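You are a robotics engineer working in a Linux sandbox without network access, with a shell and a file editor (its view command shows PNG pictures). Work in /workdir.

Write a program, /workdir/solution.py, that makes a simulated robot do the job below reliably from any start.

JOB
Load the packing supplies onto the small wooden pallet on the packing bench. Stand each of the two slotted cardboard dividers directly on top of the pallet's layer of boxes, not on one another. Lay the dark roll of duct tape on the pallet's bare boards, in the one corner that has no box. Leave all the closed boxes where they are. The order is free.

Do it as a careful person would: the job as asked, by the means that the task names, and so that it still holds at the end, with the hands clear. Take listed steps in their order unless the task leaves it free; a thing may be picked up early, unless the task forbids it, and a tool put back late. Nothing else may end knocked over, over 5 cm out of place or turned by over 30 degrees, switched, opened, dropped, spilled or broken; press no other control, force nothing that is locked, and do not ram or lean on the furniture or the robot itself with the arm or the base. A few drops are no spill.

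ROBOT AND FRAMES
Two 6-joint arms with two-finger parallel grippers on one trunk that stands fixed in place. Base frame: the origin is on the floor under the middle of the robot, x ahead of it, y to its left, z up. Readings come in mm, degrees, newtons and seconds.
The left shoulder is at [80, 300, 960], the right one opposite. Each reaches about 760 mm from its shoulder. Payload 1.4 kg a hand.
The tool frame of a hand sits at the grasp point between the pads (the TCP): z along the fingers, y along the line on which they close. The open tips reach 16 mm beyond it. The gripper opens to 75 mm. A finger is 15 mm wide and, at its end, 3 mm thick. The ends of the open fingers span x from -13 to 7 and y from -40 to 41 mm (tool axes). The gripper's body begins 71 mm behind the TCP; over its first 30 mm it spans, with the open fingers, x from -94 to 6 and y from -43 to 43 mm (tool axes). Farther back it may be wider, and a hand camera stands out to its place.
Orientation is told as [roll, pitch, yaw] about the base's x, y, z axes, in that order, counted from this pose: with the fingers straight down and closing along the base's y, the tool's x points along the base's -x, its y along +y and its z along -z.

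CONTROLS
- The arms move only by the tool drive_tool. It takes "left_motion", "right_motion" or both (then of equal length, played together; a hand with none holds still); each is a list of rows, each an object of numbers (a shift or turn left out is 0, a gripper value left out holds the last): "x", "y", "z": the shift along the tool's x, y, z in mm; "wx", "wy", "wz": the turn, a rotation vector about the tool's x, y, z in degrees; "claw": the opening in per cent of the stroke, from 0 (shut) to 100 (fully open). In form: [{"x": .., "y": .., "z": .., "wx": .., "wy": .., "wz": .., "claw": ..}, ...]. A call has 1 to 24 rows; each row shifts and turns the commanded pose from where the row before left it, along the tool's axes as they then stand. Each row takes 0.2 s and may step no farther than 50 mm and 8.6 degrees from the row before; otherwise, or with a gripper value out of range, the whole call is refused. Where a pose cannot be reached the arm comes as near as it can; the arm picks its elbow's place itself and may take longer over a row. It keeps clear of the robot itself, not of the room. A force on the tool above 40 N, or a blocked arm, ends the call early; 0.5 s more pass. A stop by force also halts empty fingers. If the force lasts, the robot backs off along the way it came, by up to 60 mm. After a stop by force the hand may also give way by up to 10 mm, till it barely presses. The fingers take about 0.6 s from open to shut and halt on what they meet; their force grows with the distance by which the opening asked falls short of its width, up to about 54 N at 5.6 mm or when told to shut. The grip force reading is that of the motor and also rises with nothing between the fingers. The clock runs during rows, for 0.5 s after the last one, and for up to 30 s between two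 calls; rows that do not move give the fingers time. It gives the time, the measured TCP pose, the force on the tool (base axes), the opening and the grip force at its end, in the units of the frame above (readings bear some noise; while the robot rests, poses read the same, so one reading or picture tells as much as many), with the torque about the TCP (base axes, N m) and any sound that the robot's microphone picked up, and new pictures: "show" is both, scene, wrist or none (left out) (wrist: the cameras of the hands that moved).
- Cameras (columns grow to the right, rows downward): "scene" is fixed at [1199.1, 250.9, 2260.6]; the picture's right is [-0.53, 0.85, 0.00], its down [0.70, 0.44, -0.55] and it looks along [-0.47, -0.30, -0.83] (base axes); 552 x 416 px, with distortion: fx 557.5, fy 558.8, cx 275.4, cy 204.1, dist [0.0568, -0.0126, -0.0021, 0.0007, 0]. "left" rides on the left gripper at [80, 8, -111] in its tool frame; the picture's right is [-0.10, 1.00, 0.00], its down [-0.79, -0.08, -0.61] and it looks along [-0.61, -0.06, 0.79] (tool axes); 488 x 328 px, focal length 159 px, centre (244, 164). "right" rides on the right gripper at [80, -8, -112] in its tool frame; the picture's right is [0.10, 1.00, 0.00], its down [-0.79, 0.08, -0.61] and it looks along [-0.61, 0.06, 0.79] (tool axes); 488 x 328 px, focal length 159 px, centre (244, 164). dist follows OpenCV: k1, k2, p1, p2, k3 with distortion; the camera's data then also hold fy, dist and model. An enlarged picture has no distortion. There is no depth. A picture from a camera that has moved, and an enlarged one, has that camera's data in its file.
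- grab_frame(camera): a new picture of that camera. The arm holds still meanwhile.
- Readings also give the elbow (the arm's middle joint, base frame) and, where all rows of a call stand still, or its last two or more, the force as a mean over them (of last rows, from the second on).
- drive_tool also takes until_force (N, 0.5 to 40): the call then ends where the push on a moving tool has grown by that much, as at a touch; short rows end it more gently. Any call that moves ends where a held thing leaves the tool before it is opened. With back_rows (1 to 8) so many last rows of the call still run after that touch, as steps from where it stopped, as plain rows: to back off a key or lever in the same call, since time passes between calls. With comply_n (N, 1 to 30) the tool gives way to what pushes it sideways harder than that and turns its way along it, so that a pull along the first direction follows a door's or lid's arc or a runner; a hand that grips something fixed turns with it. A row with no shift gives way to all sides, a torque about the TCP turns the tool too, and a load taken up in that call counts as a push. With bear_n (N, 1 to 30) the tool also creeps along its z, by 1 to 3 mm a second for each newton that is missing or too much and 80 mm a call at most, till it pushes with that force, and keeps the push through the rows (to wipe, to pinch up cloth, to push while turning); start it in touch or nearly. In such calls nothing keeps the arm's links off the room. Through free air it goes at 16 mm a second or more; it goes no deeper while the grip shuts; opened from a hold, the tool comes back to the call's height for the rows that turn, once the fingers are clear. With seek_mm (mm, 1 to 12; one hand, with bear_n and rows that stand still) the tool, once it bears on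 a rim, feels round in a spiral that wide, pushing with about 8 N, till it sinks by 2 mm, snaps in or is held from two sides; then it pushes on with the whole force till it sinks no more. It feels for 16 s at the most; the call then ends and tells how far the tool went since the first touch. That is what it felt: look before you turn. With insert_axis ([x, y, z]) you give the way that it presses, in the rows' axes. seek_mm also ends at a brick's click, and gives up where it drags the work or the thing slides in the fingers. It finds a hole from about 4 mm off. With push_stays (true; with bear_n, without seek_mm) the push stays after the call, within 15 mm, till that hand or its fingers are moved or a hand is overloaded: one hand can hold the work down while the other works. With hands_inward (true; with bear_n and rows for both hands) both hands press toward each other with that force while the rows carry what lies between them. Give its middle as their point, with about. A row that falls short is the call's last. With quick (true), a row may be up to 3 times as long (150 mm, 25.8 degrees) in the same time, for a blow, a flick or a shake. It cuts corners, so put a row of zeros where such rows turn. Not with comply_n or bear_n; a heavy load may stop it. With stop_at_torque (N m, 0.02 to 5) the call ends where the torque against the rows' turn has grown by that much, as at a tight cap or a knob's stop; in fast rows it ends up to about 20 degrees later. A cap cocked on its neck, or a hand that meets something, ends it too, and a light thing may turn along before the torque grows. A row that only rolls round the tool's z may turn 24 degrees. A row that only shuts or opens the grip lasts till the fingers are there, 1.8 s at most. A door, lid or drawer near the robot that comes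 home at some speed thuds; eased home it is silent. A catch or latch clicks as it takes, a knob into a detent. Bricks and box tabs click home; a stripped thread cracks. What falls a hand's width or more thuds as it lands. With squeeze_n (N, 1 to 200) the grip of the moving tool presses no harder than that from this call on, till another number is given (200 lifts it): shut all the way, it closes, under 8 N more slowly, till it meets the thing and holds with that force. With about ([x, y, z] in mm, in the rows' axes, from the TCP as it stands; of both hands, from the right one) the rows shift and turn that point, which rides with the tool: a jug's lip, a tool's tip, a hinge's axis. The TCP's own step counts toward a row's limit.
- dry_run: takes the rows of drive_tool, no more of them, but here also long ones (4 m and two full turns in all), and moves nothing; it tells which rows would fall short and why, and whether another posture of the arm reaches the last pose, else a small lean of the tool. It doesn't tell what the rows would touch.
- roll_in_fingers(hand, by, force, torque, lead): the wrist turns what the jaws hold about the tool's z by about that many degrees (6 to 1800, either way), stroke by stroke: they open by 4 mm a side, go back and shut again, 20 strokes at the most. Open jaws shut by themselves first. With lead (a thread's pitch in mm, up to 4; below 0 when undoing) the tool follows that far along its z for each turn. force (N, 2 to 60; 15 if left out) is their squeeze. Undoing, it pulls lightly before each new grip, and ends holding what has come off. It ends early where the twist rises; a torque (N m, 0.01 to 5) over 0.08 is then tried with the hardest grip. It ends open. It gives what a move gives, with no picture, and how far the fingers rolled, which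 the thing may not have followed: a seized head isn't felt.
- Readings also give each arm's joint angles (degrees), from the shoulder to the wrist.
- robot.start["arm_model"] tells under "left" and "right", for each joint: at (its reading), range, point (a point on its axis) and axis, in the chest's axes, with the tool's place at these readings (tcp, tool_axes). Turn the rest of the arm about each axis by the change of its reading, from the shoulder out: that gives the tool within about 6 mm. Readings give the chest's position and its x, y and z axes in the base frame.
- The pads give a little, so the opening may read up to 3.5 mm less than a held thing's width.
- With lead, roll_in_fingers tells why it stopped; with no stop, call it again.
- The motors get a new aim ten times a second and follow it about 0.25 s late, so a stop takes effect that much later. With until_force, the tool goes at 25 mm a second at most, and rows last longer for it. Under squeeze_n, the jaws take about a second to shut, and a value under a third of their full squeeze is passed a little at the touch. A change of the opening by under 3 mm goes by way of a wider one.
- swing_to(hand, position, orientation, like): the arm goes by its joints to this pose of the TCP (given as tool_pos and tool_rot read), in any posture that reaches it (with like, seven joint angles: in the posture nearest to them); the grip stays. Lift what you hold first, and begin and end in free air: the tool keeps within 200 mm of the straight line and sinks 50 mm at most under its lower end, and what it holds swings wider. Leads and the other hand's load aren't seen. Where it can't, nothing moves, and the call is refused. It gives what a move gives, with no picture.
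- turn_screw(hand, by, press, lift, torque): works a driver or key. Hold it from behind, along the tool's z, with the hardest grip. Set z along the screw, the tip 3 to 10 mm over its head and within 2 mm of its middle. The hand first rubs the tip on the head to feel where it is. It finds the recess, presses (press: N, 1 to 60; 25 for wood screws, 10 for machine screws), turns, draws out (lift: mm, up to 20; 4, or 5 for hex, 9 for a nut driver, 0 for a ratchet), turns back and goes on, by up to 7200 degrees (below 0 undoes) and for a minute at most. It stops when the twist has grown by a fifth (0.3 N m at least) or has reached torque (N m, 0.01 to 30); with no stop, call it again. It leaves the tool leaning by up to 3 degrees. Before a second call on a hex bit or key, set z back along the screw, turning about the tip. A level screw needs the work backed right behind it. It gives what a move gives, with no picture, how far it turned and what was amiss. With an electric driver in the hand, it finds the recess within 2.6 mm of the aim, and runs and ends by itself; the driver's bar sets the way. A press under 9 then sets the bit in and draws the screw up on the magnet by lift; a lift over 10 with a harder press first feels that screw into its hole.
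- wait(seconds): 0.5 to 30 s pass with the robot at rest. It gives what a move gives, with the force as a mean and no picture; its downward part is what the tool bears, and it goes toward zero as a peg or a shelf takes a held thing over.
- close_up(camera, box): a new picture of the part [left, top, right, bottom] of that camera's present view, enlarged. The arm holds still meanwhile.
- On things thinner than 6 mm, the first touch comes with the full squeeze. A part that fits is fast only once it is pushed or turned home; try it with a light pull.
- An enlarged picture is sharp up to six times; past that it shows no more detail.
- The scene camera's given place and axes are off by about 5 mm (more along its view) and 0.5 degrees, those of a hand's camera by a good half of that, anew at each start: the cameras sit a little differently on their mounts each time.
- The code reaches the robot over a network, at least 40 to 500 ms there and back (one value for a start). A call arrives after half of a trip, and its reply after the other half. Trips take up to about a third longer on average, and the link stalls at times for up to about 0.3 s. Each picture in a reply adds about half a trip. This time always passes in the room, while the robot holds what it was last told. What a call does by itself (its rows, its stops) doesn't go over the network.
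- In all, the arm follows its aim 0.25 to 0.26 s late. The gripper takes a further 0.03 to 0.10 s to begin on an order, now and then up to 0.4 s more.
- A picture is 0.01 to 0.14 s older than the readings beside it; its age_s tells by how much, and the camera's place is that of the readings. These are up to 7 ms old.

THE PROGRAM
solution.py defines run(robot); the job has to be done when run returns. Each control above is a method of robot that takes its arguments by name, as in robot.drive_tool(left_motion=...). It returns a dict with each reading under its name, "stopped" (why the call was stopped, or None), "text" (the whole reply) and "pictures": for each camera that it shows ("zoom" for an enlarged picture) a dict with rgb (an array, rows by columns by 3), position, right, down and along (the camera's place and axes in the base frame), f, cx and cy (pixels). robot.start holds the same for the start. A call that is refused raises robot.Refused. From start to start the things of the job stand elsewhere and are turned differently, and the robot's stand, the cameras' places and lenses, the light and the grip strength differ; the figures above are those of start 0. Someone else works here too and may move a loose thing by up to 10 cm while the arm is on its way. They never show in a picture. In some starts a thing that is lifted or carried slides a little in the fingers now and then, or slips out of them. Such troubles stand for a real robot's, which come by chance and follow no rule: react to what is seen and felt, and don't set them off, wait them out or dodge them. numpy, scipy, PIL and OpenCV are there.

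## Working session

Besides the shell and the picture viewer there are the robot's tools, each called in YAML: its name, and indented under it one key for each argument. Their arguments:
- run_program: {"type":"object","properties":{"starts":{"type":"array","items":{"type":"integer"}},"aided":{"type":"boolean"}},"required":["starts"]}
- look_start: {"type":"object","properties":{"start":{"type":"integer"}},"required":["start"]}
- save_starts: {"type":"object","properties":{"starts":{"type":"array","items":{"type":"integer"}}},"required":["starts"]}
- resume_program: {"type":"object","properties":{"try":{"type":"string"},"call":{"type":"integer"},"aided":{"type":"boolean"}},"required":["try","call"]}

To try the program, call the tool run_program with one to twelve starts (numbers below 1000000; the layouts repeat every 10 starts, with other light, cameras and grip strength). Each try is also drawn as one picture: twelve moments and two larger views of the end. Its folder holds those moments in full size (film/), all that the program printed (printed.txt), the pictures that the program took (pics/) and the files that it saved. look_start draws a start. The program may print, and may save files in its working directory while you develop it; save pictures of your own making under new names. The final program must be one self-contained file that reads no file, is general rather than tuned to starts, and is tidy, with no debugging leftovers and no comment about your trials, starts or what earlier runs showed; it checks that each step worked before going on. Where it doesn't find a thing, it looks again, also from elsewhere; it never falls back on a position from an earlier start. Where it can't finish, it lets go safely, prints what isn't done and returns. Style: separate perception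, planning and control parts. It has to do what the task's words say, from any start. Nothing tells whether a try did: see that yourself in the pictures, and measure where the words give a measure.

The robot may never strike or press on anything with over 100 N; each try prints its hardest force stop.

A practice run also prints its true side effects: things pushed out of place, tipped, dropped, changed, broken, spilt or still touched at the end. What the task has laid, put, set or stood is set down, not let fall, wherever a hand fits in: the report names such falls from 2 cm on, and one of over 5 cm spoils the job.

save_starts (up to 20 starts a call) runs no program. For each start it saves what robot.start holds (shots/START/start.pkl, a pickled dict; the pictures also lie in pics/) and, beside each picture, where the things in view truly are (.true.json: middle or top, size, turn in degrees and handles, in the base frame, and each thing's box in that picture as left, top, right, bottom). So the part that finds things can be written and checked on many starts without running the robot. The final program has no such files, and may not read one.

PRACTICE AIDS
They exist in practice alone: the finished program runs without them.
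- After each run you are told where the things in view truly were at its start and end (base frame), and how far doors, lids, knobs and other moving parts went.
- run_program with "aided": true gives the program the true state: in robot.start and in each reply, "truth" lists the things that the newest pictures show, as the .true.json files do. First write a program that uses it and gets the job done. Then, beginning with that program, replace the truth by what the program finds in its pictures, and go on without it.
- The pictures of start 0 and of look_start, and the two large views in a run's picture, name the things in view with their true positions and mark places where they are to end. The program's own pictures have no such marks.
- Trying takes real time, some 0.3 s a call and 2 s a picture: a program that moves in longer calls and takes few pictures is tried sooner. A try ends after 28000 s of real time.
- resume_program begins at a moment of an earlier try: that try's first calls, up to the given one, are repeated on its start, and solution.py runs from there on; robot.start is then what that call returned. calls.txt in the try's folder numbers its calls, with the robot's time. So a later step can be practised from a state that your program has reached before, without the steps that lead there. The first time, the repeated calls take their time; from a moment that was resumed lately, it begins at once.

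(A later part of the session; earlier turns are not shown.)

```bash
cd /workdir && sed -n 420,850p solution.py
```

```text
        response = np.choose(self.kind[:, None], edge_responses(sample, self.flank))
        left, here, right = response[:, :-2], response[:, 1:-1], response[:, 2:]
        strength = np.where((here >= left) & (here > right), here ** 2 / (here ** 2 + 0.07 ** 2), 0)
        vertex = 0.5 * (right - left) / np.maximum(2 * here - left - right, 1e-6)
        return strength, offsets[1:-1] + np.clip(vertex, -0.5, 0.5)


@dataclass
class Fit:
    pose: Pose
    support: float  # share of the visible outline that the pictures bear out, beyond chance
    extent: float   # weight of the outline's pieces that are in view

    def good(self, least=0.55):
        return self.support > least and self.extent > 12


def best_of(fits, least=0.55):
    """The best of the fits that have this much support, or None."""
    return max((fit for fit in fits if fit.good(least)), key=lambda fit: fit.support, default=None)


class Fitter:
    """Finds the pose near a guess at which a shape's outline lies on the edges in some pictures.

    A pose is told as a move: so many of each twist about the pivot, from the guess.
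    """

    def __init__(self, shape, guess, views, twists, solids=(), pivot=None):
        self.shape, self.guess, self.views, self.solids = shape, guess, views, solids
        self.twists = np.linalg.qr(twists, mode="r")
        self.pivot = guess(shape.height * Z) if pivot is None else pivot

    def best(self):
        fits = [(self._polish(move), move) for move in self._search()]
        nothing = Fit(self.guess, 0.0, 0.0), 0.0
        return max(fits, key=lambda pair: pair[0].support - 0.004 * np.square(pair[1]).sum(), default=nothing)[0]

    def _pose(self, move):
        twist = move @ self.twists
        return self.guess.turned(twist[:3], self.pivot).shifted(twist[3:])

    def _outlines(self, pose, border=2):
        outlines = [Outline(self.shape, pose, view, self.solids, border) for view in self.views]
        return [outline for outline in outlines if len(outline.points) >= 6]

    def _search(self, count=4):
        """A few distinct moves that lay the outline near edges, by a narrowing random search."""
        outlines, rng, size = self._outlines(self.guess, -30), np.random.default_rng(0), len(self.twists)
        if not outlines:
            return []
        maps = [edge_maps(outline.view.image, np.median(outline.flank)) for outline in outlines]
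        slope = np.vstack([outline.slope(self.twists, self.pivot) for outline in outlines])
        metric, weight = slope.T @ slope / len(slope), sum(outline.weight.sum() for outline in outlines)
        moves = 1.3 * rng.standard_normal((8000, size))
        for blur in np.geomspace(np.clip(np.sqrt(metric.trace()) / 5, 1.5, 8), 1.0, 6):
            score = sum(o.overlap(m, moves @ self.twists, self.pivot, blur) for o, m in zip(outlines, maps)) / weight
            ranked, best = moves[np.argsort(0.004 * (moves ** 2).sum(1) - score)], []
            while len(ranked) and len(best) < 20:
                best.append(ranked[0])
                apart = ranked - ranked[0]
                ranked = ranked[((apart @ metric) * apart).sum(1) > max(blur, 2.5) ** 2]
            spread = np.linalg.cholesky(np.linalg.inv(metric * size / (1.5 * blur) ** 2 + 3 * np.eye(size)))
            moves = np.vstack([best, np.repeat(best, 100, 0) + rng.standard_normal((100 * len(best), size)) @ spread.T])
        return best[:count]

    def _polish(self, move):
        """The fit that least squares on the nearest edges reach from a move."""
        for blurs in ((3.0, 2.5, 2.0), (2.0, 1.5, 1.2), (1.2, 1.0, 1.0), ()):
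            outlines = self._outlines(self._pose(move))
            if not outlines:
                return Fit(self.guess, 0.0, 0.0)
            strength, offset = (np.vstack(part) for part in zip(*(outline.crossings() for outline in outlines)))
            slope = np.vstack([o.slope(self.twists, self.pivot + move @ self.twists[:, 3:]) for o in outlines])
            weight, step = np.concatenate([outline.weight for outline in outlines]), np.zeros(len(move))
            for blur in blurs:
                pull = strength * np.exp(-0.5 * ((offset - (slope @ step)[:, None]) / blur) ** 2)
                target = np.take_along_axis(offset, pull.argmax(1)[:, None], 1)[:, 0]
                weighted = slope.T * weight * pull.max(1)
                step = np.linalg.solve(weighted @ slope + 0.5 * np.eye(len(move)), weighted @ target - 0.5 * move)
            move = move + step
        borne, *beside = (np.average((strength * np.exp(-0.5 * ((offset - shift) / 1.3) ** 2)).max(1), weights=weight)
                          for shift in (0, -11, -8, -5, 5, 8, 11))
        return Fit(self._pose(move), (borne - np.mean(beside)) / (1 - np.mean(beside)), weight.sum())


def candidates(shape, view, foot, area, count, known=(), cell=4.0, yaw_step=4.0):
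    """Likely upright poses of a shape with its origin at height `foot`, found by the edges of its top.

    Gives pairs of score and pose. `area` is [[x, y], [x, y]], two corners of where its middle may be.
    The edges of the known things don't count.
    """
    pad = int(np.linalg.norm(middles(shape.top)[:, :2], axis=1).max() / cell) + 2
    xs, ys = (np.arange(low - pad * cell, high + pad * cell, cell / 2) for low, high in zip(*area))
    grid = np.stack([*np.meshgrid(xs, ys), np.full((len(ys), len(xs)), foot + shape.height)], -1)
    maps = edge_maps(view.sample(view.project(grid)), 1.5 + shape.line_width / cell) * view.unexplained(grid, known)
    kinds = shape.top[:, 6].astype(int)
    near = {kind: [widened(each, 1.0)[::2, ::2].copy() for each in maps[kind]] for kind in set(kinds)}
    rows, columns = len(ys[::2]) - 2 * pad, len(xs[::2]) - 2 * pad
    best, best_yaw = np.full((rows, columns), -1.0), np.zeros((rows, columns))
    for yaw in np.arange(-shape.symmetry / 2, shape.symmetry / 2, yaw_step) if shape.symmetry else [0.0]:
        turned = Pose.upright([0, 0, 0], yaw)
        spots = np.rint(turned(middles(shape.top))[:, :2] / cell).astype(int) + pad
        score = sum(near[kind][way][j:j + rows, i:i + columns] for (i, j), kind, way
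                    in zip(spots, kinds, way_of(turned(shape.top[:, 3:6] - shape.top[:, :3])))) / len(spots)
        best_yaw[score > best] = yaw
        best = np.maximum(best, score)
    found = []
    for _ in range(count):
        j, i = np.unravel_index(best.argmax(), best.shape)
        found.append((best[j, i], Pose.upright([xs[2 * (i + pad)], ys[2 * (j + pad)], foot], best_yaw[j, i])))
        best[max(j - 6, 0):j + 7, max(i - 6, 0):i + 7] = -1
    return found


# ======================================================================================
# Perception: what stands where
# ======================================================================================

DIVIDER_SHAPE, TAPE_SHAPE = DividerShape(), TapeShape()
WORK_AREA = [[280, -750], [1050, 750]]


@dataclass(eq=False)
class Thing:
    shape: object
    pose: Pose = None    # where it was last known to be
    seen: bool = False   # whether the last look bore that out
    rough: bool = False  # whether only a hand's camera has shown it, from afar
    tries: int = 0       # how often a hand has gone for it

    @property
    def name(self):
        return self.shape.name

    def solids(self):
        return self.shape.solids(self.pose) if self.pose else []

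    def bears(self, other):
        if not other.seen:
            return False
        offset = other.pose.p - self.pose(self.shape.height * Z)
        return abs(offset[2]) < 25 and np.linalg.norm(offset) < 130


def solids_of(things, without=None):
    return [solid for thing in things if thing is not without for solid in thing.solids()]


class Pallet:
    """The pallet with its layer of boxes, and the bench that it stands on."""

    def __init__(self, shape, pose):
        self.shape, self.pose = shape, pose
        self.stands = []  # room for the box on the bench that the tape was found lying on

    @property
    def top(self):
        return self.pose.p[2]

    @property
    def boards(self):
        return self.top - BOX[2]

    @property
    def bench(self):
        return self.boards - PALLET[2]

    @property
    def corner(self):
        """The middle of the free corner, on the boards."""
        return self.pose([*(self.shape.free * BOX_PITCH), -BOX[2]])

    def boxes(self):
        """The layer as two overlapping blocks that leave out the free corner."""
        free, outer = np.array(self.shape.free), BOX_PITCH + BOX[:2] / 2
        ends = (np.where(np.arange(2) == axis, BOX[:2] / 2, outer) * free for axis in (0, 1))
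        return [block(self.pose, [*(-outer * free), -BOX[2]], [*end, 0]) for end in ends]

    def solids(self):
        x, y, _ = PALLET / 2
        under = self.bench - self.top
        bench = block(self.pose, [-x - 50, -1500, under - 60], [1200, 1500, under])
        return [*self.boxes(), *self.stands, block(self.pose, [-x, -y, under], [x, y, -BOX[2]]), bench]

    def cover(self, things, without=None):
        """What may hide a thing from a camera far off, apart from the arms."""
        return self.boxes() + self.stands + solids_of(things, without)

    def margin_on_layer(self, pose):
        """How far inside the layer's outline a divider's foot is."""
        points = pose(DIVIDER_SHAPE.foot)
        return -np.min([Block(box.pose, box.half + 1e3 * Z).distance(points) for box in self.boxes()], 0).max()

    def off_gaps(self, pose):
        """How far a divider's long panel is from lying along a gap between the boxes, into which it could sink."""
        ends = self.pose.local(pose(DIVIDER[1] / 2 * np.array([Y, -Y])))[:, :2]
        return min(np.abs(ends - side * BOX_PITCH / 2).max(0).min() for side in (-1, 1))

    def holds(self, thing):
        """Whether a thing was seen to rest where the job wants it."""
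        if not thing.seen or thing.pose.tilt > 6:
            return False
        if thing.shape is DIVIDER_SHAPE:
            return abs(thing.pose.p[2] - self.top) < 15 and self.margin_on_layer(thing.pose) > 0
        off = np.abs((thing.pose.p - self.corner) @ self.pose.R)
        return bool((off < [22, 45, 15]).all())


class Camera:
    """The scene camera, or the camera of a hand."""

    def __init__(self, link, hand=None):
        self.link, self.hand, self.name = link, hand, hand.side if hand else "scene"
        self.correction = ORIGIN            # takes the camera from its stated place to its true one
        self.sure = 0.68 if hand else 0.58  # the support from which a thing counts as found
        self.whole = None

    def look(self):
        if self.hand:
            self.link.call("wait", seconds=0.5)
        picture = self.link.call("grab_frame", camera=self.name)["pictures"][self.name]
        if self.hand:
            self.correction = self.hand.pose @ self.hand.read.inverse()
        self.whole = View(picture, self.correction)
        return self.whole

    def close_up(self, points, margin):
        """A new, enlarged picture of some points, with `margin` mm round them."""
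        window = self.whole.window(points, margin * self.whole.focal[0] / max(self.whole.depth(points).mean(), 50))
        return View(self.link.call("close_up", camera=self.name, box=window)["pictures"]["zoom"], self.correction)


class Eyes:
    """Finds the pallet and the things, and tells the arms where they truly are."""

    def __init__(self, link, hands):
        self.hands, self.scene = hands, Camera(link)
        self.on = {hand: Camera(link, hand) for hand in hands}

    def _arms(self, camera):
        return [hand.fingers() if hand is camera.hand else hand.body() for hand in self.hands]

    def _layer_near(self, guesses, twists):
        """The shape and the fit of the layer that the scene camera bears out best, near any of these guesses."""
        fits = [(shape, Fitter(shape, guess, [self.scene.whole], twists, self._arms(self.scene)).best())
                for shape in map(LayerShape, product((-1, 1), repeat=2)) for guess in guesses]
        return max(fits, key=lambda pair: pair[1].support * pair[1].good(0.0))

    def find_pallet(self, hand=None):
        """The pallet, or None; a hand's camera may lead the search. Levels the scene camera by the layer of boxes."""
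        self.scene.look()
        searched = self.on[hand].look() if hand else self.scene.whole
        found = [candidates(LayerShape(), searched, top, WORK_AREA, 1, cell=6.0, yaw_step=3.0)[0]
                 for top in range(870, 1300, 40)]
        guesses = [pose for _, pose in sorted(found, key=lambda pair: -pair[0])[:6 if hand else 1]]
        shape, fit = self._layer_near(guesses, freedom(15, 25, 2, 0))
        if not fit.good(0.8):  # it may lie a box off
            guesses = [fit.pose @ Pose.upright([*(step * BOX_PITCH), 0]) for step in product((-1, 0, 1), repeat=2)]
            shape, fit = self._layer_near(guesses, freedom(4, 6, 0.5, 0))
        if not fit.good():
            return None
        views = [self.scene.close_up(fit.pose(shape.points[shape.points[:, 1] * side > -20]), 15) for side in (-1, 1)]
        fit = Fitter(shape, fit.pose, views, freedom(4, 8, 0.5, 0.4), self._arms(self.scene)).best()
        if not fit.good():
            return None
        level = Pose.upright(fit.pose.p, fit.pose.yaw)
        self.scene.correction = level @ fit.pose.inverse() @ self.scene.correction
        return Pallet(shape, level)

    def tie(self, hand, pallet, doubt):
        """Makes a hand's camera and the scene camera, which may be `doubt` mm off, agree on the pallet."""
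        layer = Thing(pallet.shape, pallet.pose)
        if not self.follow(hand, layer, doubt=freedom(doubt, doubt, 0.3, 0.2)):
            return False
        shift = layer.pose.p - pallet.pose.p
        self.scene.correction, pallet.pose = self.scene.correction.shifted(shift), pallet.pose.shifted(shift)
        return True

    def _measure(self, camera, shape, guess, twists, solids, pivot=None, margin=25):
        """Fits a shape in a close-up."""
        if camera.whole.shows(guess(shape.points)).mean() < 0.4:
            return Fit(guess, 0.0, 0.0)
        view = camera.close_up(guess(shape.points), margin)
        return Fitter(shape, guess, [view], twists, [*solids, *self._arms(camera)], pivot).best()

    def _search(self, camera, shape, feet, solids, known):
        """The pose of an upright thing of this shape, at any of these heights and not a known one, or None."""
        view, yaw = camera.whole, 2.0 if shape.symmetry else 0.0
        found = [pair for foot in feet for pair in candidates(shape, view, foot, WORK_AREA, 3, known)]
        fits = [Fitter(shape, pose, [view], freedom(5, 3, yaw, 0), [*solids, *self._arms(camera)]).best()
                for _, pose in sorted(found, key=lambda pair: -pair[0])[:6]]
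        fits = [self._measure(camera, shape, fit.pose, freedom(4, 6, yaw, 1.5), solids)
                for fit in sorted(fits, key=lambda fit: -fit.support)[:3] if fit.good(0.35)]
        fit = best_of(fits, camera.sure)
        return fit and fit.pose

    def survey(self, pallet, things, hand=None):
        """Looks for each thing that isn't marked as seen: first where it was, then everywhere."""
        camera = self.on[hand] if hand else self.scene
        camera.look()
        for thing in things:
            if thing.pose and not thing.seen:
                fit = self._measure(camera, thing.shape, thing.pose, freedom(7, 5, 3, 2), pallet.cover(things, thing))
                if fit.good(camera.sure):
                    thing.pose, thing.seen, thing.rough = fit.pose, True, bool(hand)
        for thing in things:
            if thing.seen:
                continue
            seen = [other for other in things if other.seen]
            alike = [other for other in seen if other.shape is thing.shape]
            if any(abs(other.pose.p[2] - pallet.bench - DIVIDER[2]) < 20 for other in alike):
                pose = alike[0].pose.shifted(-DIVIDER[2] * Z)  # only a divider can bear another at that height
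            else:
                feet = [pallet.bench, pallet.bench + BOX[2], pallet.top]
                feet += [pallet.bench + DIVIDER[2]] * (thing.shape is DIVIDER_SHAPE)
                pose = self._search(camera, thing.shape, feet, pallet.cover(seen), seen)
            if pose:
                thing.pose, thing.seen, thing.rough = pose, True, bool(hand)

    def _sight(self, hand, shape, guess, twists, solids=()):
        """Fits a shape in the newest picture of a hand's camera."""
        camera = self.on[hand]
        return Fitter(shape, guess, [camera.whole], twists, [*solids, *self._arms(camera)], hand.pose.p).best()

    def _still_there(self, thing, solids):
        self.scene.look()
        fit = self._measure(self.scene, thing.shape, thing.pose, freedom(5, 4, 2, 1), solids)
        return fit.good() and fit.pose.distance_to(thing.pose) < 15

    def follow(self, hand, thing, solids=(), cover=(), doubt=freedom(5, 5, 1.5, 0.4)):
        """Looks at a resting thing from a hand and corrects the poses of both. False if it isn't there.

        The solids may hide the thing from the hand, the cover from the scene camera.
        """
        doubt = freedom(20, 12, 4, 2) if thing.rough else doubt
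        self.on[hand].look()
        fit = self._sight(hand, thing.shape, thing.pose, np.vstack([hand.doubt(), doubt]), solids)
        far_off = fit.pose.distance_to(thing.pose) > 18
        if not fit.good(0.5) or (far_off and fit.extent < 25):
            return False
        if far_off and not (thing.rough or self._still_there(thing, cover)):
            return False
        from_hand = hand.pose.inverse() @ fit.pose
        if not hand.learn(fit.pose.twist_to(thing.pose, hand.pose.p), doubt, fit.good(0.7)):
            return False
        thing.pose, thing.rough = hand.pose @ from_hand, False
        return True

    def in_fingers(self, hand, shape, held, solids):
        """How a thing lies in the fingers now: its pose in the tool frame, or None.

        If it has swung so far that it blinds the hand's camera, the scene camera tells the angle.
        """
        guesses, twists = [hand.pose @ swung(held, angle) for angle in (0, *shape.swings)], freedom(7, 7, 6, 6)
        self.on[hand].look()
        fits = [self._sight(hand, shape, guesses[0], twists)]
        if not fits[0].good(0.7):
            fits += [self._sight(hand, shape, guess, twists) for guess in guesses[1:]]
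        fit = best_of(fits)
        if fit:
            return hand.pose.inverse() @ fit.pose
        self.scene.look()
        fits = [self._measure(self.scene, shape, guess, twists, solids, hand.pose.p, 40) for guess in guesses]
        fit = best_of(fits, 0.5)
        return fit and swung(held, turn_vector(hand.pose.R.T @ fit.pose.R @ held.R.T)[1])

    def locate_load(self, hand, shape, held, solids, trust):
        """Finds a held thing with the scene camera and corrects the hand's pose by this share of the error."""
        guess, doubt = hand.pose @ held, freedom(3, 3, 1, 1)
        self.scene.look()
        fit = self._measure(self.scene, shape, guess, np.vstack([hand.doubt() / 1.5, doubt]), solids, hand.pose.p, 40)
        return fit.good(0.5) and hand.learn(trust * guess.twist_to(fit.pose, hand.pose.p), doubt / 2, fit.good(0.7))


# ======================================================================================
# Planning: the arm and its paths
# ======================================================================================

LEAST_BEND = np.radians(10)  # the arm's own control falters with a straighter elbow


def six(joints):
    """The six joints that an arm has, of the seven that readings list."""
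    return np.delete(np.array(joints, float), 2, axis=0)


def tool_axes(heading, pitch):
    """Tool axes with the fingers swung `pitch` up from straight down toward `heading`, closing level."""
    return turn(heading * Z) @ turn(-pitch * Y) @ FINGERS_DOWN


class Arm:
    """Closed-form kinematics: a yaw joint, three pitch joints, a sideways joint and a roll joint."""

    def __init__(self, start, side):
        model = start["arm_model"][side]
        points, axes = six(model["point"]) + start["chest position"], six(model["axis"])
        tcp = np.array(model["tcp"]) + start["chest position"]
        tool = Rotation.from_matrix(np.array(model["tool_axes"]).T).as_matrix()
        wrist = points[4] + axes[4] * ((points[5] - points[4]) @ axes[4])
        self.base = np.array([*points[0, :2], points[1, 2]])
        self.lengths = np.linalg.norm(np.diff([self.base, *points[1:4], wrist], axis=0), axis=1)
        self.offset = (tcp - wrist) @ tool
        self.low, self.high = six(model["range"]).T
        angles = self._angles(tcp, tool)[0]
        left = turn(angles[0] * Z) @ Y
        sideways = np.cross(wrist - points[3], left)
        self.sign = np.sign(np.einsum("jk,jk->j", axes, [Z, left, left, left, sideways, tool[:, 2]]))
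        self.zero = six(model["at"]) - self.sign * angles
        self.low[2] = max(self.low[2], self.zero[2] + np.degrees(LEAST_BEND) - 1)
        self.camera = Pose(tcp, tool).local(start["pictures"][side]["position"])

    def _angles(self, p, R):
        lead, upper, fore, link = self.lengths
        wrist = p - R @ self.offset - self.base
        heading = np.arctan2(wrist[..., 1], wrist[..., 0])
        ahead = np.stack([np.cos(heading), np.sin(heading), 0 * heading], -1)
        z = R[..., 2]
        pitch = np.arctan2((z * ahead).sum(-1), z[..., 2])
        pitch = np.where(pitch < -np.pi / 2, pitch + 2 * np.pi, pitch)
        sideways = np.arcsin(np.clip((z * np.cross(Z, ahead)).sum(-1), -1, 1))
        x = np.cos(pitch)[..., None] * ahead - np.sin(pitch)[..., None] * Z
        roll = np.arctan2((R[..., 0] * np.cross(z, x)).sum(-1), (R[..., 0] * x).sum(-1))
        out = np.linalg.norm(wrist[..., :2], axis=-1) - lead - link * np.sin(pitch)
        up = wrist[..., 2] - link * np.cos(pitch)
        span = np.hypot(out, up)
        bend = np.arccos(np.clip((span ** 2 - upper ** 2 - fore ** 2) / (2 * upper * fore), -1, np.cos(LEAST_BEND)))
        shoulder = np.arctan2(out, up) - np.arctan2(fore * np.sin(bend), upper + fore * np.cos(bend))
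        angles = np.stack([heading, shoulder, bend, pitch - shoulder - bend, sideways, roll], -1)
```

```bash
cd /workdir && sed -n 850,1290p solution.py
```

```text
        angles = np.stack([heading, shoulder, bend, pitch - shoulder - bend, sideways, roll], -1)
        return np.degrees(angles), (upper + fore) * np.cos(LEAST_BEND / 2) - span

    def solve(self, p, R):
        """Joint angles for poses, or for the nearest in reach, and the slack left of reach (mm) and range (degrees)."""
        angles, spare = self._angles(p, R)
        joints = self.zero + self.sign * angles
        return joints, np.minimum(spare, np.minimum(joints - self.low, self.high - joints).min(-1))

    def joints(self, pose):
        return self.solve(pose.p, pose.R)[0]

    def chain(self, joints):
        """Shoulder, elbow, wrist pitch joint and wrist, the tool's place and its axes."""
        angles = np.radians((joints - self.zero) * self.sign)[..., None]
        heading, sideways, roll = angles[..., 0, :], angles[..., 4, :], angles[..., 5, :]
        ahead = np.cos(heading) * X + np.sin(heading) * Y
        pitches = np.cumsum(angles[..., 1:4, :], axis=-2)
        ways = np.sin(pitches) * ahead[..., None, :] + np.cos(pitches) * Z
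        links = np.concatenate([ahead[..., None, :], ways], -2) * self.lengths[:, None]
        points = self.base + np.cumsum(links, axis=-2)
        z = np.cos(sideways) * ways[..., 2, :] + np.sin(sideways) * np.cross(Z, ahead)
        x = np.cos(pitches[..., 2, :]) * ahead - np.sin(pitches[..., 2, :]) * Z
        x = np.cos(roll) * x + np.sin(roll) * np.cross(z, x)
        R = np.stack([x, np.cross(z, x), z], -1)
        return points, points[..., 3, :] + R @ self.offset, R

    def pose(self, joints):
        return Pose(*self.chain(joints)[1:])

    def sweep(self, start, end, step, turn_step):
        """Postures from one to another, evenly spaced so that the tool's steps are no larger than these."""
        _, p, R = self.chain(np.linspace(start, end, 9))
        shifts, turns = np.diff(p, axis=0), turn_vector(R[1:] @ np.swapaxes(R[:-1], 1, 2))
        longest = np.linalg.norm([shifts / step, turns / turn_step], axis=-1).max()
        return np.linspace(start, end, int(8 * longest) + 2)

    def twists(self, joints):
        """For each joint, the twist about the tool's place that one degree of it makes."""
        pose = self.pose(joints)
        return np.array([10 * pose.twist_to(self.pose(joints + nudge), pose.p) for nudge in np.eye(6) / 10])

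    def hand_balls(self, opening):
        """Fingers, gripper body, wrist and camera as rows of place in the tool frame and radius."""
        finger = [[-3, 2, 10, 6], [-4, 4, -4, 9], [-8, 6, -20, 12], [-13, 8, -38, 16], [-18, 10, -58, 20]]
        balls = [[x, side * (opening / 2 + y), z, r] for x, y, z, r in finger for side in (-1, 1)]
        balls += [[x, y, -84, 20] for x in (-12, -45, -78) for y in (-32, 0, 32)]
        balls += [[-44, 0, -125, 34], [-44, 0, -166, 38], [-100, 0, -166, 38], [*self.camera, 16], [40, 0, -125, 12]]
        return np.array(balls, float)

    def body(self, joints, opening):
        """The arm with its hand as spheres, for one posture or for each of many."""
        points, p, R = self.chain(joints)
        shares = np.linspace(0, 1, 6)[1:, None]
        links = [points[..., k:k + 1, :] * (1 - shares) + points[..., k + 1:k + 2, :] * shares for k in (0, 1)]
        hand = self.hand_balls(opening)
        centres = np.concatenate([*links, p[..., None, :] + hand[:, :3] @ np.swapaxes(R, -1, -2)], -2)
        return Balls(centres, np.concatenate([np.full(10, 42.0), hand[:, 3]]))


class Space:
    """Where one arm may move: among these solids, with this opening and perhaps a load (points in the tool frame).

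    A way is a list of postures; on each leg between two of them all joints turn evenly.
    `hazard` tells for places of the load how bad it would be to lose it there.
    """

    def __init__(self, arm, solids, opening, load=None, hazard=None):
        self.arm, self.solids, self.opening, self.hazard = arm, solids, opening, hazard
        self.load = np.zeros((0, 3)) if load is None else load
        self.rng = np.random.default_rng(0)

    def gaps(self, joints):
        """For one posture or each of many, how far each part of the arm and the load is from the nearest solid."""
        body, (_, p, R) = self.arm.body(joints, self.opening), self.arm.chain(joints)
        points = np.concatenate([body.centres, p[..., None, :] + self.load @ np.swapaxes(R, -1, -2)], -2)
        radii = np.concatenate([body.radii, np.zeros(len(self.load))])
        return np.min([solid.distance(points) for solid in self.solids], 0) - radii

    def room(self, poses):
        """The least slack and the least gap of the arm at these poses; no gap if one is out of reach."""
        joints, slack = self.arm.solve(np.array([pose.p for pose in poses]), np.array([pose.R for pose in poses]))
        return slack.min(), self.gaps(joints).min() if slack.min() > 0 else 0.0

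    def passable(self, way):
        return self._clear(way, self._test(way[0], way[-1], 15.0))

    def route(self, start, goal):
        """A clear way from one posture to another, or None."""
        for margin in (35.0, 20.0, 10.0):
            free = self._test(start, goal, margin)
            way = [start, goal] if self._clear([start, goal], free) else self._connect(start, goal, free)
            if way:
                return self._improve(way, free)
        return None

    def _test(self, start, goal, margin):
        """A test for postures: `margin` off all solids, or toward the way's ends as far off as these are."""
        ends = [(self.arm.pose(joints).p, self.gaps(joints)) for joints in (start, goal)]
        growth = np.r_[np.full(len(ends[0][1]) - len(self.load), 0.12), np.full(len(self.load), 0.3)]

        def free(joints):
            p, least = self.arm.chain(joints)[1], margin
            for place, gaps in ends:
                away = np.linalg.norm(p - place, axis=1)
                least = np.minimum(least, gaps - 2 + growth * np.maximum(away - 25, 0)[:, None])
            return (self.gaps(joints) >= least).all(1)
        return free

    def _clear(self, way, free):
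        return all(free(self.arm.sweep(a, b, 15.0, 4.0)).all() for a, b in zip(way, way[1:]))

    def _cost(self, start, end):
        """How long and how hazardous a leg is, or each of many."""
        _, p, R = self.arm.chain(np.linspace(start, end, 5))
        length = np.linalg.norm(np.diff(p, axis=0), axis=-1).sum(0) + np.linalg.norm(end - start, axis=-1)
        hazard = self.hazard(p + R @ self.load.mean(0)).mean(0) if self.hazard else 0.0
        return (40 + length) * (1 + hazard)

    def _near(self, joints, scale, rise=0.0):
        """Random postures near these, as far as they are well in reach; a load stays as level as it is."""
        _, p, R = self.arm.chain(joints)
        spread = scale * self.rng.normal([0, 0, rise, 0, 0], [80, 70, 70, 12, 12], (len(joints), 5))
        R = turn(spread[:, 3:4] * Z) @ R @ turn(spread[:, 4:] * Y * (len(self.load) == 0))
        joints, slack = self.arm.solve(p + spread[:, :3], R)
        return joints[slack > 6]

    def _connect(self, start, goal, free):
        """A cheap way by random stops (A*, testing each leg only when it comes up), or None."""
        shares, scales = self.rng.uniform([-0.2, 0.3], [1.2, 1.3], (4000, 2)).T[..., None]
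        stops = self._near(start + np.clip(shares, 0, 1) * (goal - start), scales, rise=80.0)
        stops = stops[free(stops)]
        spaced = np.sort(np.unique(self.arm.chain(stops)[1] // 45, axis=0, return_index=True)[1])
        stops = np.vstack([start, goal, stops[spaced[:300]]])
        to_goal, queue, reached = self._cost(stops, goal), [(0.0, 0.0, [0])], set()
        while queue:
            _, cost, way = heapq.heappop(queue)
            if way[-1] in reached or not self._clear(stops[way[-2:]], free):
                continue
            if way[-1] == 1:
                return list(stops[way])
            reached.add(way[-1])
            costs = cost + self._cost(stops[way[-1]], stops)
            for k in {1, *np.argsort(costs)[:30]} - reached:
                heapq.heappush(queue, (costs[k] + to_goal[k] * (k != 1), costs[k], way + [k]))
        return None

    def _improve(self, way, free):
        """Drops the stops that a way can do without, and shifts the others while that makes it cheaper."""
        for scale in (0.5, 0.3, 0.3, 0.15, 0.15):
            for k in range(len(way) - 2, 0, -1):
                before, after = way[k - 1], way[k + 1]
                stops = np.vstack([way[k], self._near(np.tile(way[k], (40, 1)), scale)])
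                costs = self._cost(before, stops) + self._cost(stops, after)
                if self._cost(before, after) < costs[0] and self._clear([before, after], free):
                    del way[k]
                    continue
                better = [stops[i] for i in np.argsort(costs) if costs[i] < costs[0]]
                way[k] = next((stop for stop in better if self._clear([before, stop, after], free)), way[k])
        return way


# ======================================================================================
# Planning: grips and places
# ======================================================================================

HOVER = 46.0                                # how high over its place a carried thing arrives
FLATTEST_PINCH = 71.0                       # a roll that asks for a flatter hand is drawn nearer first
LONGEST_PULL = 30.0                         # by this much at most, so that it stays well on its box
FINGER_CORNER = np.array([7.0, 0.0, 16.0])  # the corner of a fingertip that is lowest when the tool leans forward


@dataclass
class Stage:
    """A pose of the tool in a thing's frame, how near the hand has to come to it, and in what strides."""
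    pose: Pose
    within: float
    stride: float


@dataclass
class Grip:
    """A way to hold a thing; the poses are the tool's, in the thing's frame."""
    stages: list    # the hand looks from each, and shuts at the last
    then: Pose      # where it goes next
    opening: float  # while it approaches
    widths: tuple   # least and greatest opening while it holds
    cost: float

    @property
    def pose(self):
        return self.stages[-1].pose

    @property
    def pitch(self):
        return 180 - self.pose.tilt


def divider_grips():
    """Pinches of a panel's free end, near its top, from the side."""
    ends = [(np.array([side * DIVIDER[0] / 2, cross]), 90 + 90 * side, 0.0)
            for side in (-1, 1) for cross in (-CROSS_PANEL_Y, CROSS_PANEL_Y)]
    ends += [(np.array([0, side * DIVIDER[1] / 2]), -90 * side, 8.0) for side in (-1, 1)]
    for end, heading, cost in ends:
        ahead = turn(heading * Z) @ X
        for depth, height, extra in ((53, 120, 0), (42, 118, 3), (30, 118, 9), (20, 108, 15)):
            for pitch in range(50, 96, 5):
                pose = Pose(np.array([*end, height]) + depth * ahead, tool_axes(heading, pitch))
                stages = [Stage(pose.shifted(-(depth + 85) * ahead + 30 * Z), 25, 30),
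                          Stage(pose.shifted(-(depth + 32) * ahead), 6, 30), Stage(pose, 2.5, 25)]
                yield Grip(stages, pose.shifted(28 * Z), 60.0, (0.2, 5.0), cost + extra + 0.1 * abs(pitch - 75))


def dip_stages(frame, corner, pitch):
    """Stages that dip the fingertips' lowest corner into a roll, at this point of a frame that faces the roll.

    At the first the hand is steep enough for its camera to have the roll's top well in view.
    """
    pose = frame @ Pose(np.array(corner), tool_axes(0, pitch)) @ Pose(-FINGER_CORNER, np.eye(3))
    ahead, dip, steeper = frame.R[:, 0], TAPE_HEIGHT - corner[2], max(pitch - 68, 0)
    outlook = pose.p - (75 + 2 * steeper) * ahead + (95 - steeper) * Z
    return [Stage(Pose(outlook, frame.R @ tool_axes(0, pitch - steeper)), 25, 30),
            Stage(pose.shifted(-20 * ahead + (dip + 22) * Z), 6, 30),
            Stage(pose.shifted((dip + 7) * Z), 3, 15), Stage(pose, 2.2, 9)]


def tape_grips(heading, deepest=28.0, chord=42.0):
    """Pinches of the roll's wall at its left or right, as steep as reach allows.

    One finger dips into the hole, as deep as lets it take up only `chord` of the hole's width.
    """
    for pitch in range(30, 84, 2):
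        slope = np.radians(pitch)
        dip = min(deepest, (chord - 15 * np.cos(slope)) / np.tan(slope))
        behind, before = dip * np.tan(slope), min(dip / np.tan(slope), 15 * np.cos(slope))
        inner = np.sqrt(HOLE_RADIUS ** 2 - ((behind + before) / 2) ** 2)
        for side in (-1, 1):
            for swing in (0, -8, 8):
                frame = Pose.upright([0, 0, 0], heading + swing)
                corner = [(behind - before) / 2, side * (inner + TAPE_RADIUS) / 2, TAPE_HEIGHT - dip]
                stages = dip_stages(frame, corner, pitch)
                lifted = stages[-1].pose.shifted(frame([-8, 0, 28]))
                yield Grip(stages, lifted, 58.0, (12.0, 36.0), 0.5 * pitch + 0.05 * abs(swing) + 0.5 * side)


def tape_hooks(heading, pull, play=4.0):
    """Ways to draw a far roll nearer: the shut fingers dip into its hole and pull at the near rim."""
    frame = Pose.upright([0, 0, 0], heading)
    for pitch in range(60, 84, 2):
        for dip in (9.0, 7.0, 5.0, 3.0, 1.0):
            corner = [dip * np.tan(np.radians(pitch)) + play - HOLE_RADIUS, 0, TAPE_HEIGHT - dip]
            stages = dip_stages(frame, corner, pitch)
            pulled = stages[-1].pose.shifted(frame([-pull - play, 0, 0]))
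            yield Grip(stages, pulled, 0.0, (-5.0, 5.0), 0.5 * pitch - dip)


@dataclass
class Hold:
    """A thing in a hand."""
    hand: object
    thing: Thing
    grip: Grip
    held: Pose  # the thing's pose in the tool frame

    @property
    def pose(self):
        return self.hand.pose @ self.held

    @property
    def swing(self):
        """How far the thing has swung down in the fingers, beyond what a level hand makes up for."""
        return max(min(self.grip.pose.tilt, 92) - self.held.inverse().tilt, 0)

    @property
    def loose(self):
        """Whether a roll has slid so far that little is left of the fingers' dip into it."""
        meant, left = (TAPE_HEIGHT - tool(FINGER_CORNER)[2] for tool in (self.grip.pose, self.held.inverse()))
        return self.thing.shape is TAPE_SHAPE and left < min(0.7 * meant, meant - 4)

    def envelope(self):
        """Points in the tool frame that the thing takes up, or would if it swung; those may come nearer to things."""
        points, up = self.thing.shape.points, 15 * self.held.R[:, 2]
        foot = points[points[:, 2] == 0]
        swings = [swung(self.held, angle - self.swing)(foot) + up for angle in self.thing.shape.swings]
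        return np.vstack([self.held(points), *swings])

    def over(self, place, height=0.0):
        """The tool pose that holds the thing's lowest point so high over where it is to rest.

        A thing that has swung down stays a little tilted, or the hand's camera would meet the boxes.
        """
        tool, points = place @ swung(self.held, -self.swing / 3).inverse(), self.thing.shape.points
        hanging = tool(self.held(points))
        return tool.shifted((place(points) - hanging)[hanging[:, 2].argmin()] + height * Z)

    def arrival(self, place):
        return self.over(place, HOVER)


@dataclass
class Move:
    hand: object
    grip: Grip
    place: Pose = None  # none if the thing is only drawn nearer


class Planner:
    """Chooses the hand, the grip and the place for a thing."""

    def __init__(self, hands, pallet, things):
        self.hands, self.pallet, self.things = hands, pallet, things
        self.side = 1.0    # the end of the pallet at which the supplies wait
        self.known = 320   # how far from the pallet's middle the bench is known at that end
        self.leeway = 0.0  # how much farther the roll may be drawn over its box, by the last survey
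        self.in_vain = []  # tool poses at which a hand has had to give up an approach

    def note_supplies(self):
        """Notes on which side the supplies wait, and the box that the tape lies on."""
        waiting = [thing for thing in self.things if thing.seen and not self.pallet.holds(thing)]
        if waiting and not any(thing.tries for thing in self.things):
            self.known = 800
            self.side = np.sign(sum(self.pallet.pose.local(thing.pose.p)[1] for thing in waiting))
        self.leeway = 0.0
        for roll in (thing for thing in waiting if thing.shape is TAPE_SHAPE):
            raised, (x, y, _) = roll.pose.p[2] - self.pallet.bench, BOX / 2 + [15, 50, 0]
            if abs(raised - BOX[2]) < 25:
                stand = block(Pose(roll.pose.p, self.pallet.pose.R), [-x, -y, -raised], [x, y, 0])
                self.pallet.stands = self.pallet.stands or [stand]
                self.leeway = LONGEST_PULL + self.pallet.stands[0].pose.local(roll.pose.p)[0]

    def solids(self, hand, without=None):
        """All that a hand has to keep clear of."""
        plate, mast = block(ORIGIN, [-120, -450, 800], [130, 450, 890]), block(ORIGIN, [-50, -30, 800], [10, 30, 2000])
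        unknown = block(self.pallet.pose, [-230, self.side * self.known, -210], [1200, self.side * 1500, 130])
        return [plate, mast, unknown, *self.pallet.solids(), *solids_of(self.things, without),
                *(other.body() for other in self.hands if other is not hand)]

    def hazard(self, points):
        """How bad it would be to lose a thing at these points: worse high up, and near the bench's edge."""
        inside = self.pallet.pose.local(points)[..., 0] + PALLET[0] / 2
        return ((points[..., 2] - self.pallet.bench) / 100) ** 2 + np.maximum(90 - inside, 0) / 15

    def _grips(self, hand, thing, pose, for_tape=tape_grips):
        """The grips that a hand can make on a thing in this pose, best first; those that keep failing come late."""
        heading = bearing(pose.p - hand.arm.base) - pose.yaw
        space, usable = Space(hand.arm, self.solids(hand, thing), 60.0), []
        for grip in for_tape(heading) if thing.shape is TAPE_SHAPE else divider_grips():
            stops = [pose @ grip.then, *(pose @ stage.pose for stage in grip.stages)]
            slack, gap = space.room(stops)
            if slack > 2 and gap > 3:
                failures = sum(min(map(vain.distance_to, stops)) < 30 for vain in self.in_vain)
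                room = min(slack, 9) + 0.1 * min(slack, 25) + 0.3 * min(gap, 20)
                usable.append((grip.cost + 15 * max(failures - 1, 0) - room, grip))
        return [grip for _, grip in sorted(usable, key=lambda pair: pair[0])]

    def _layer_places(self, thing, least_margin=8.0):
        """Places for a divider on the boxes, best first; the first divider goes to one end, best the far one."""
        placed = solids_of([other for other in self.things
                            if other.seen and abs(other.pose.p[2] - self.pallet.top) < 15], thing)
        places = []
        for yaw, x, y in product((0, 90, -15, 15, -30, 30, -45, 45), range(-100, 101, 20), range(-200, 201, 10)):
            pose = self.pallet.pose @ Pose.upright([x, y, 0], yaw)
            margin, points = self.pallet.margin_on_layer(pose), pose(middles(DIVIDER_SHAPE.top) * [1, 1, 0.2])
            gap = min((solid.distance(points).min() for solid in placed), default=99)
            if margin > least_margin and gap > 25 and self.pallet.off_gaps(pose) > 20:
                room = 0.0 if placed else 0.1 * abs(y) - 0.05 * self.side * y
                places.append((min(margin, 26) + 0.4 * min(gap, 70) + room - 0.2 * abs(yaw) - 0.03 * abs(x), pose))
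        return [pose for _, pose in sorted(places, key=lambda pair: -pair[0])]

    def _stopovers(self, thing, taker):
        """Places to leave a thing at for the other hand: on the bench beside the pallet, or at the layer's edge."""
        solids, places = self.solids(taker, thing), []
        near = 105 if thing.shape is DIVIDER_SHAPE else 130
        for y, x in product(range(390, 640, 30), range(-near, 1, 30)):
            pose = self.pallet.pose @ Pose.upright([x, self.side * y, self.pallet.bench - self.pallet.top])
            points = pose(thing.shape.points * [1, 1, 0.5] + 40 * Z)
            if min(solid.distance(points).min() for solid in solids) > 25 and self._grips(taker, thing, pose):
                places.append(pose)
        return places + (self._layer_places(thing, -25.0) if thing.shape is DIVIDER_SHAPE else [])

    def goals(self, thing):
        if thing.shape is DIVIDER_SHAPE:
            return self._layer_places(thing)
        off_boxes = self.pallet.pose.R @ [*np.multiply(self.pallet.shape.free, [4, 7]), 0]
        return [Pose(self.pallet.corner + off_boxes, self.pallet.pose.R)]

    def place_for(self, hold, places, spare=0.0):
        """The first of these places, turned as suits the hand, at which it can set down what it holds, or None."""
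        arm, tools = hold.hand.arm, (hold.over(ORIGIN), hold.arrival(ORIGIN))
        space = Space(arm, self.solids(hold.hand, hold.thing), 50.0)
        spins = turn(np.arange(0, 360, hold.thing.shape.symmetry or 5)[:, None] * Z)
        R = np.reshape([place.R for place in places], (-1, 1, 3, 3)) @ spins
        p = np.reshape([place.p for place in places], (-1, 1, 3)) + [R @ tool.p for tool in tools]
        joints, slack = arm.solve(p, R @ tools[0].R)
        askew, slack = np.abs(wrap(bearing(R @ tools[0].R[:, 2]) - bearing(p[0] - arm.base))), slack.min(0)
        in_reach = np.flatnonzero((slack > 6 + spare).any(1))
        for k in in_reach[::len(in_reach) // 60 + 1]:
            gap = space.gaps(joints[:, k]).min((0, 2))
            usable = (slack[k] > 6 + spare) & (gap > 3 + spare)
            if usable.any():
                merit = np.minimum(slack[k], 20) + np.minimum(gap, 25) - 0.2 * askew[k]
                return Pose(places[k].p, R[k, np.where(usable, merit, -np.inf).argmax()])
        return None

    def choices(self, hold, place):
        """Lists of places for a held thing: the planned one, others that serve, then any to take it up again from."""
        yield from ([place], [place])
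        yield from (self.goals(hold.thing) for _ in range(2))
        yield self._stopovers(hold.thing, hold.hand) + [hold.thing.pose]

    def _move_to(self, hand, thing, grips, places, spare=0.0):
        for grip in grips:
            place = self.place_for(Hold(hand, thing, grip, grip.pose.inverse()), places, spare)
            if place:
                return Move(hand, grip, place)
        return None

    def _draw_nearer(self, hand, thing, grips):
        """A move that slides a roll over its box if it is too far for a deep pinch, or None."""
        too_far = thing.shape is TAPE_SHAPE and all(each[0].pitch > FLATTEST_PINCH for each in grips if each)
        if not too_far or self.leeway < 12 or (thing.tries > 3 and any(grips)):
            return None
        hooks = self._grips(hand, thing, thing.pose, partial(tape_hooks, pull=self.leeway))
        return Move(hand, hooks[0]) if hooks else None

    def _moves(self, thing, hands):
        grips, goals = {hand: self._grips(hand, thing, thing.pose) for hand in hands}, self.goals(thing)
        ends = np.array([pose.p for pose in (thing.pose, *goals[:1])])
        hands = sorted(hands, key=lambda hand: np.linalg.norm(ends - hand.arm.base, axis=1).max())
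        yield from (self._draw_nearer(hand, thing, grips.values()) for hand in hands)
        for spare in (4.0, 0.0) if thing.shape is TAPE_SHAPE else (0.0,):
            yield from (self._move_to(hand, thing, grips[hand][:30], goals[:8], spare) for hand in hands)
        yield from (self._move_to(hand, thing, grips[hand][::2], goals, spare=8.0) for hand in hands)
        for hand, other in permutations(self.hands):
            if grips.get(hand):
                yield self._move_to(hand, thing, grips[hand][::2], self._stopovers(thing, other))

    def plan(self, thing, hands):
        """A move of one of these hands that brings a thing to its goal or a step toward it, or None."""
        return next(filter(None, self._moves(thing, hands)), None)
```

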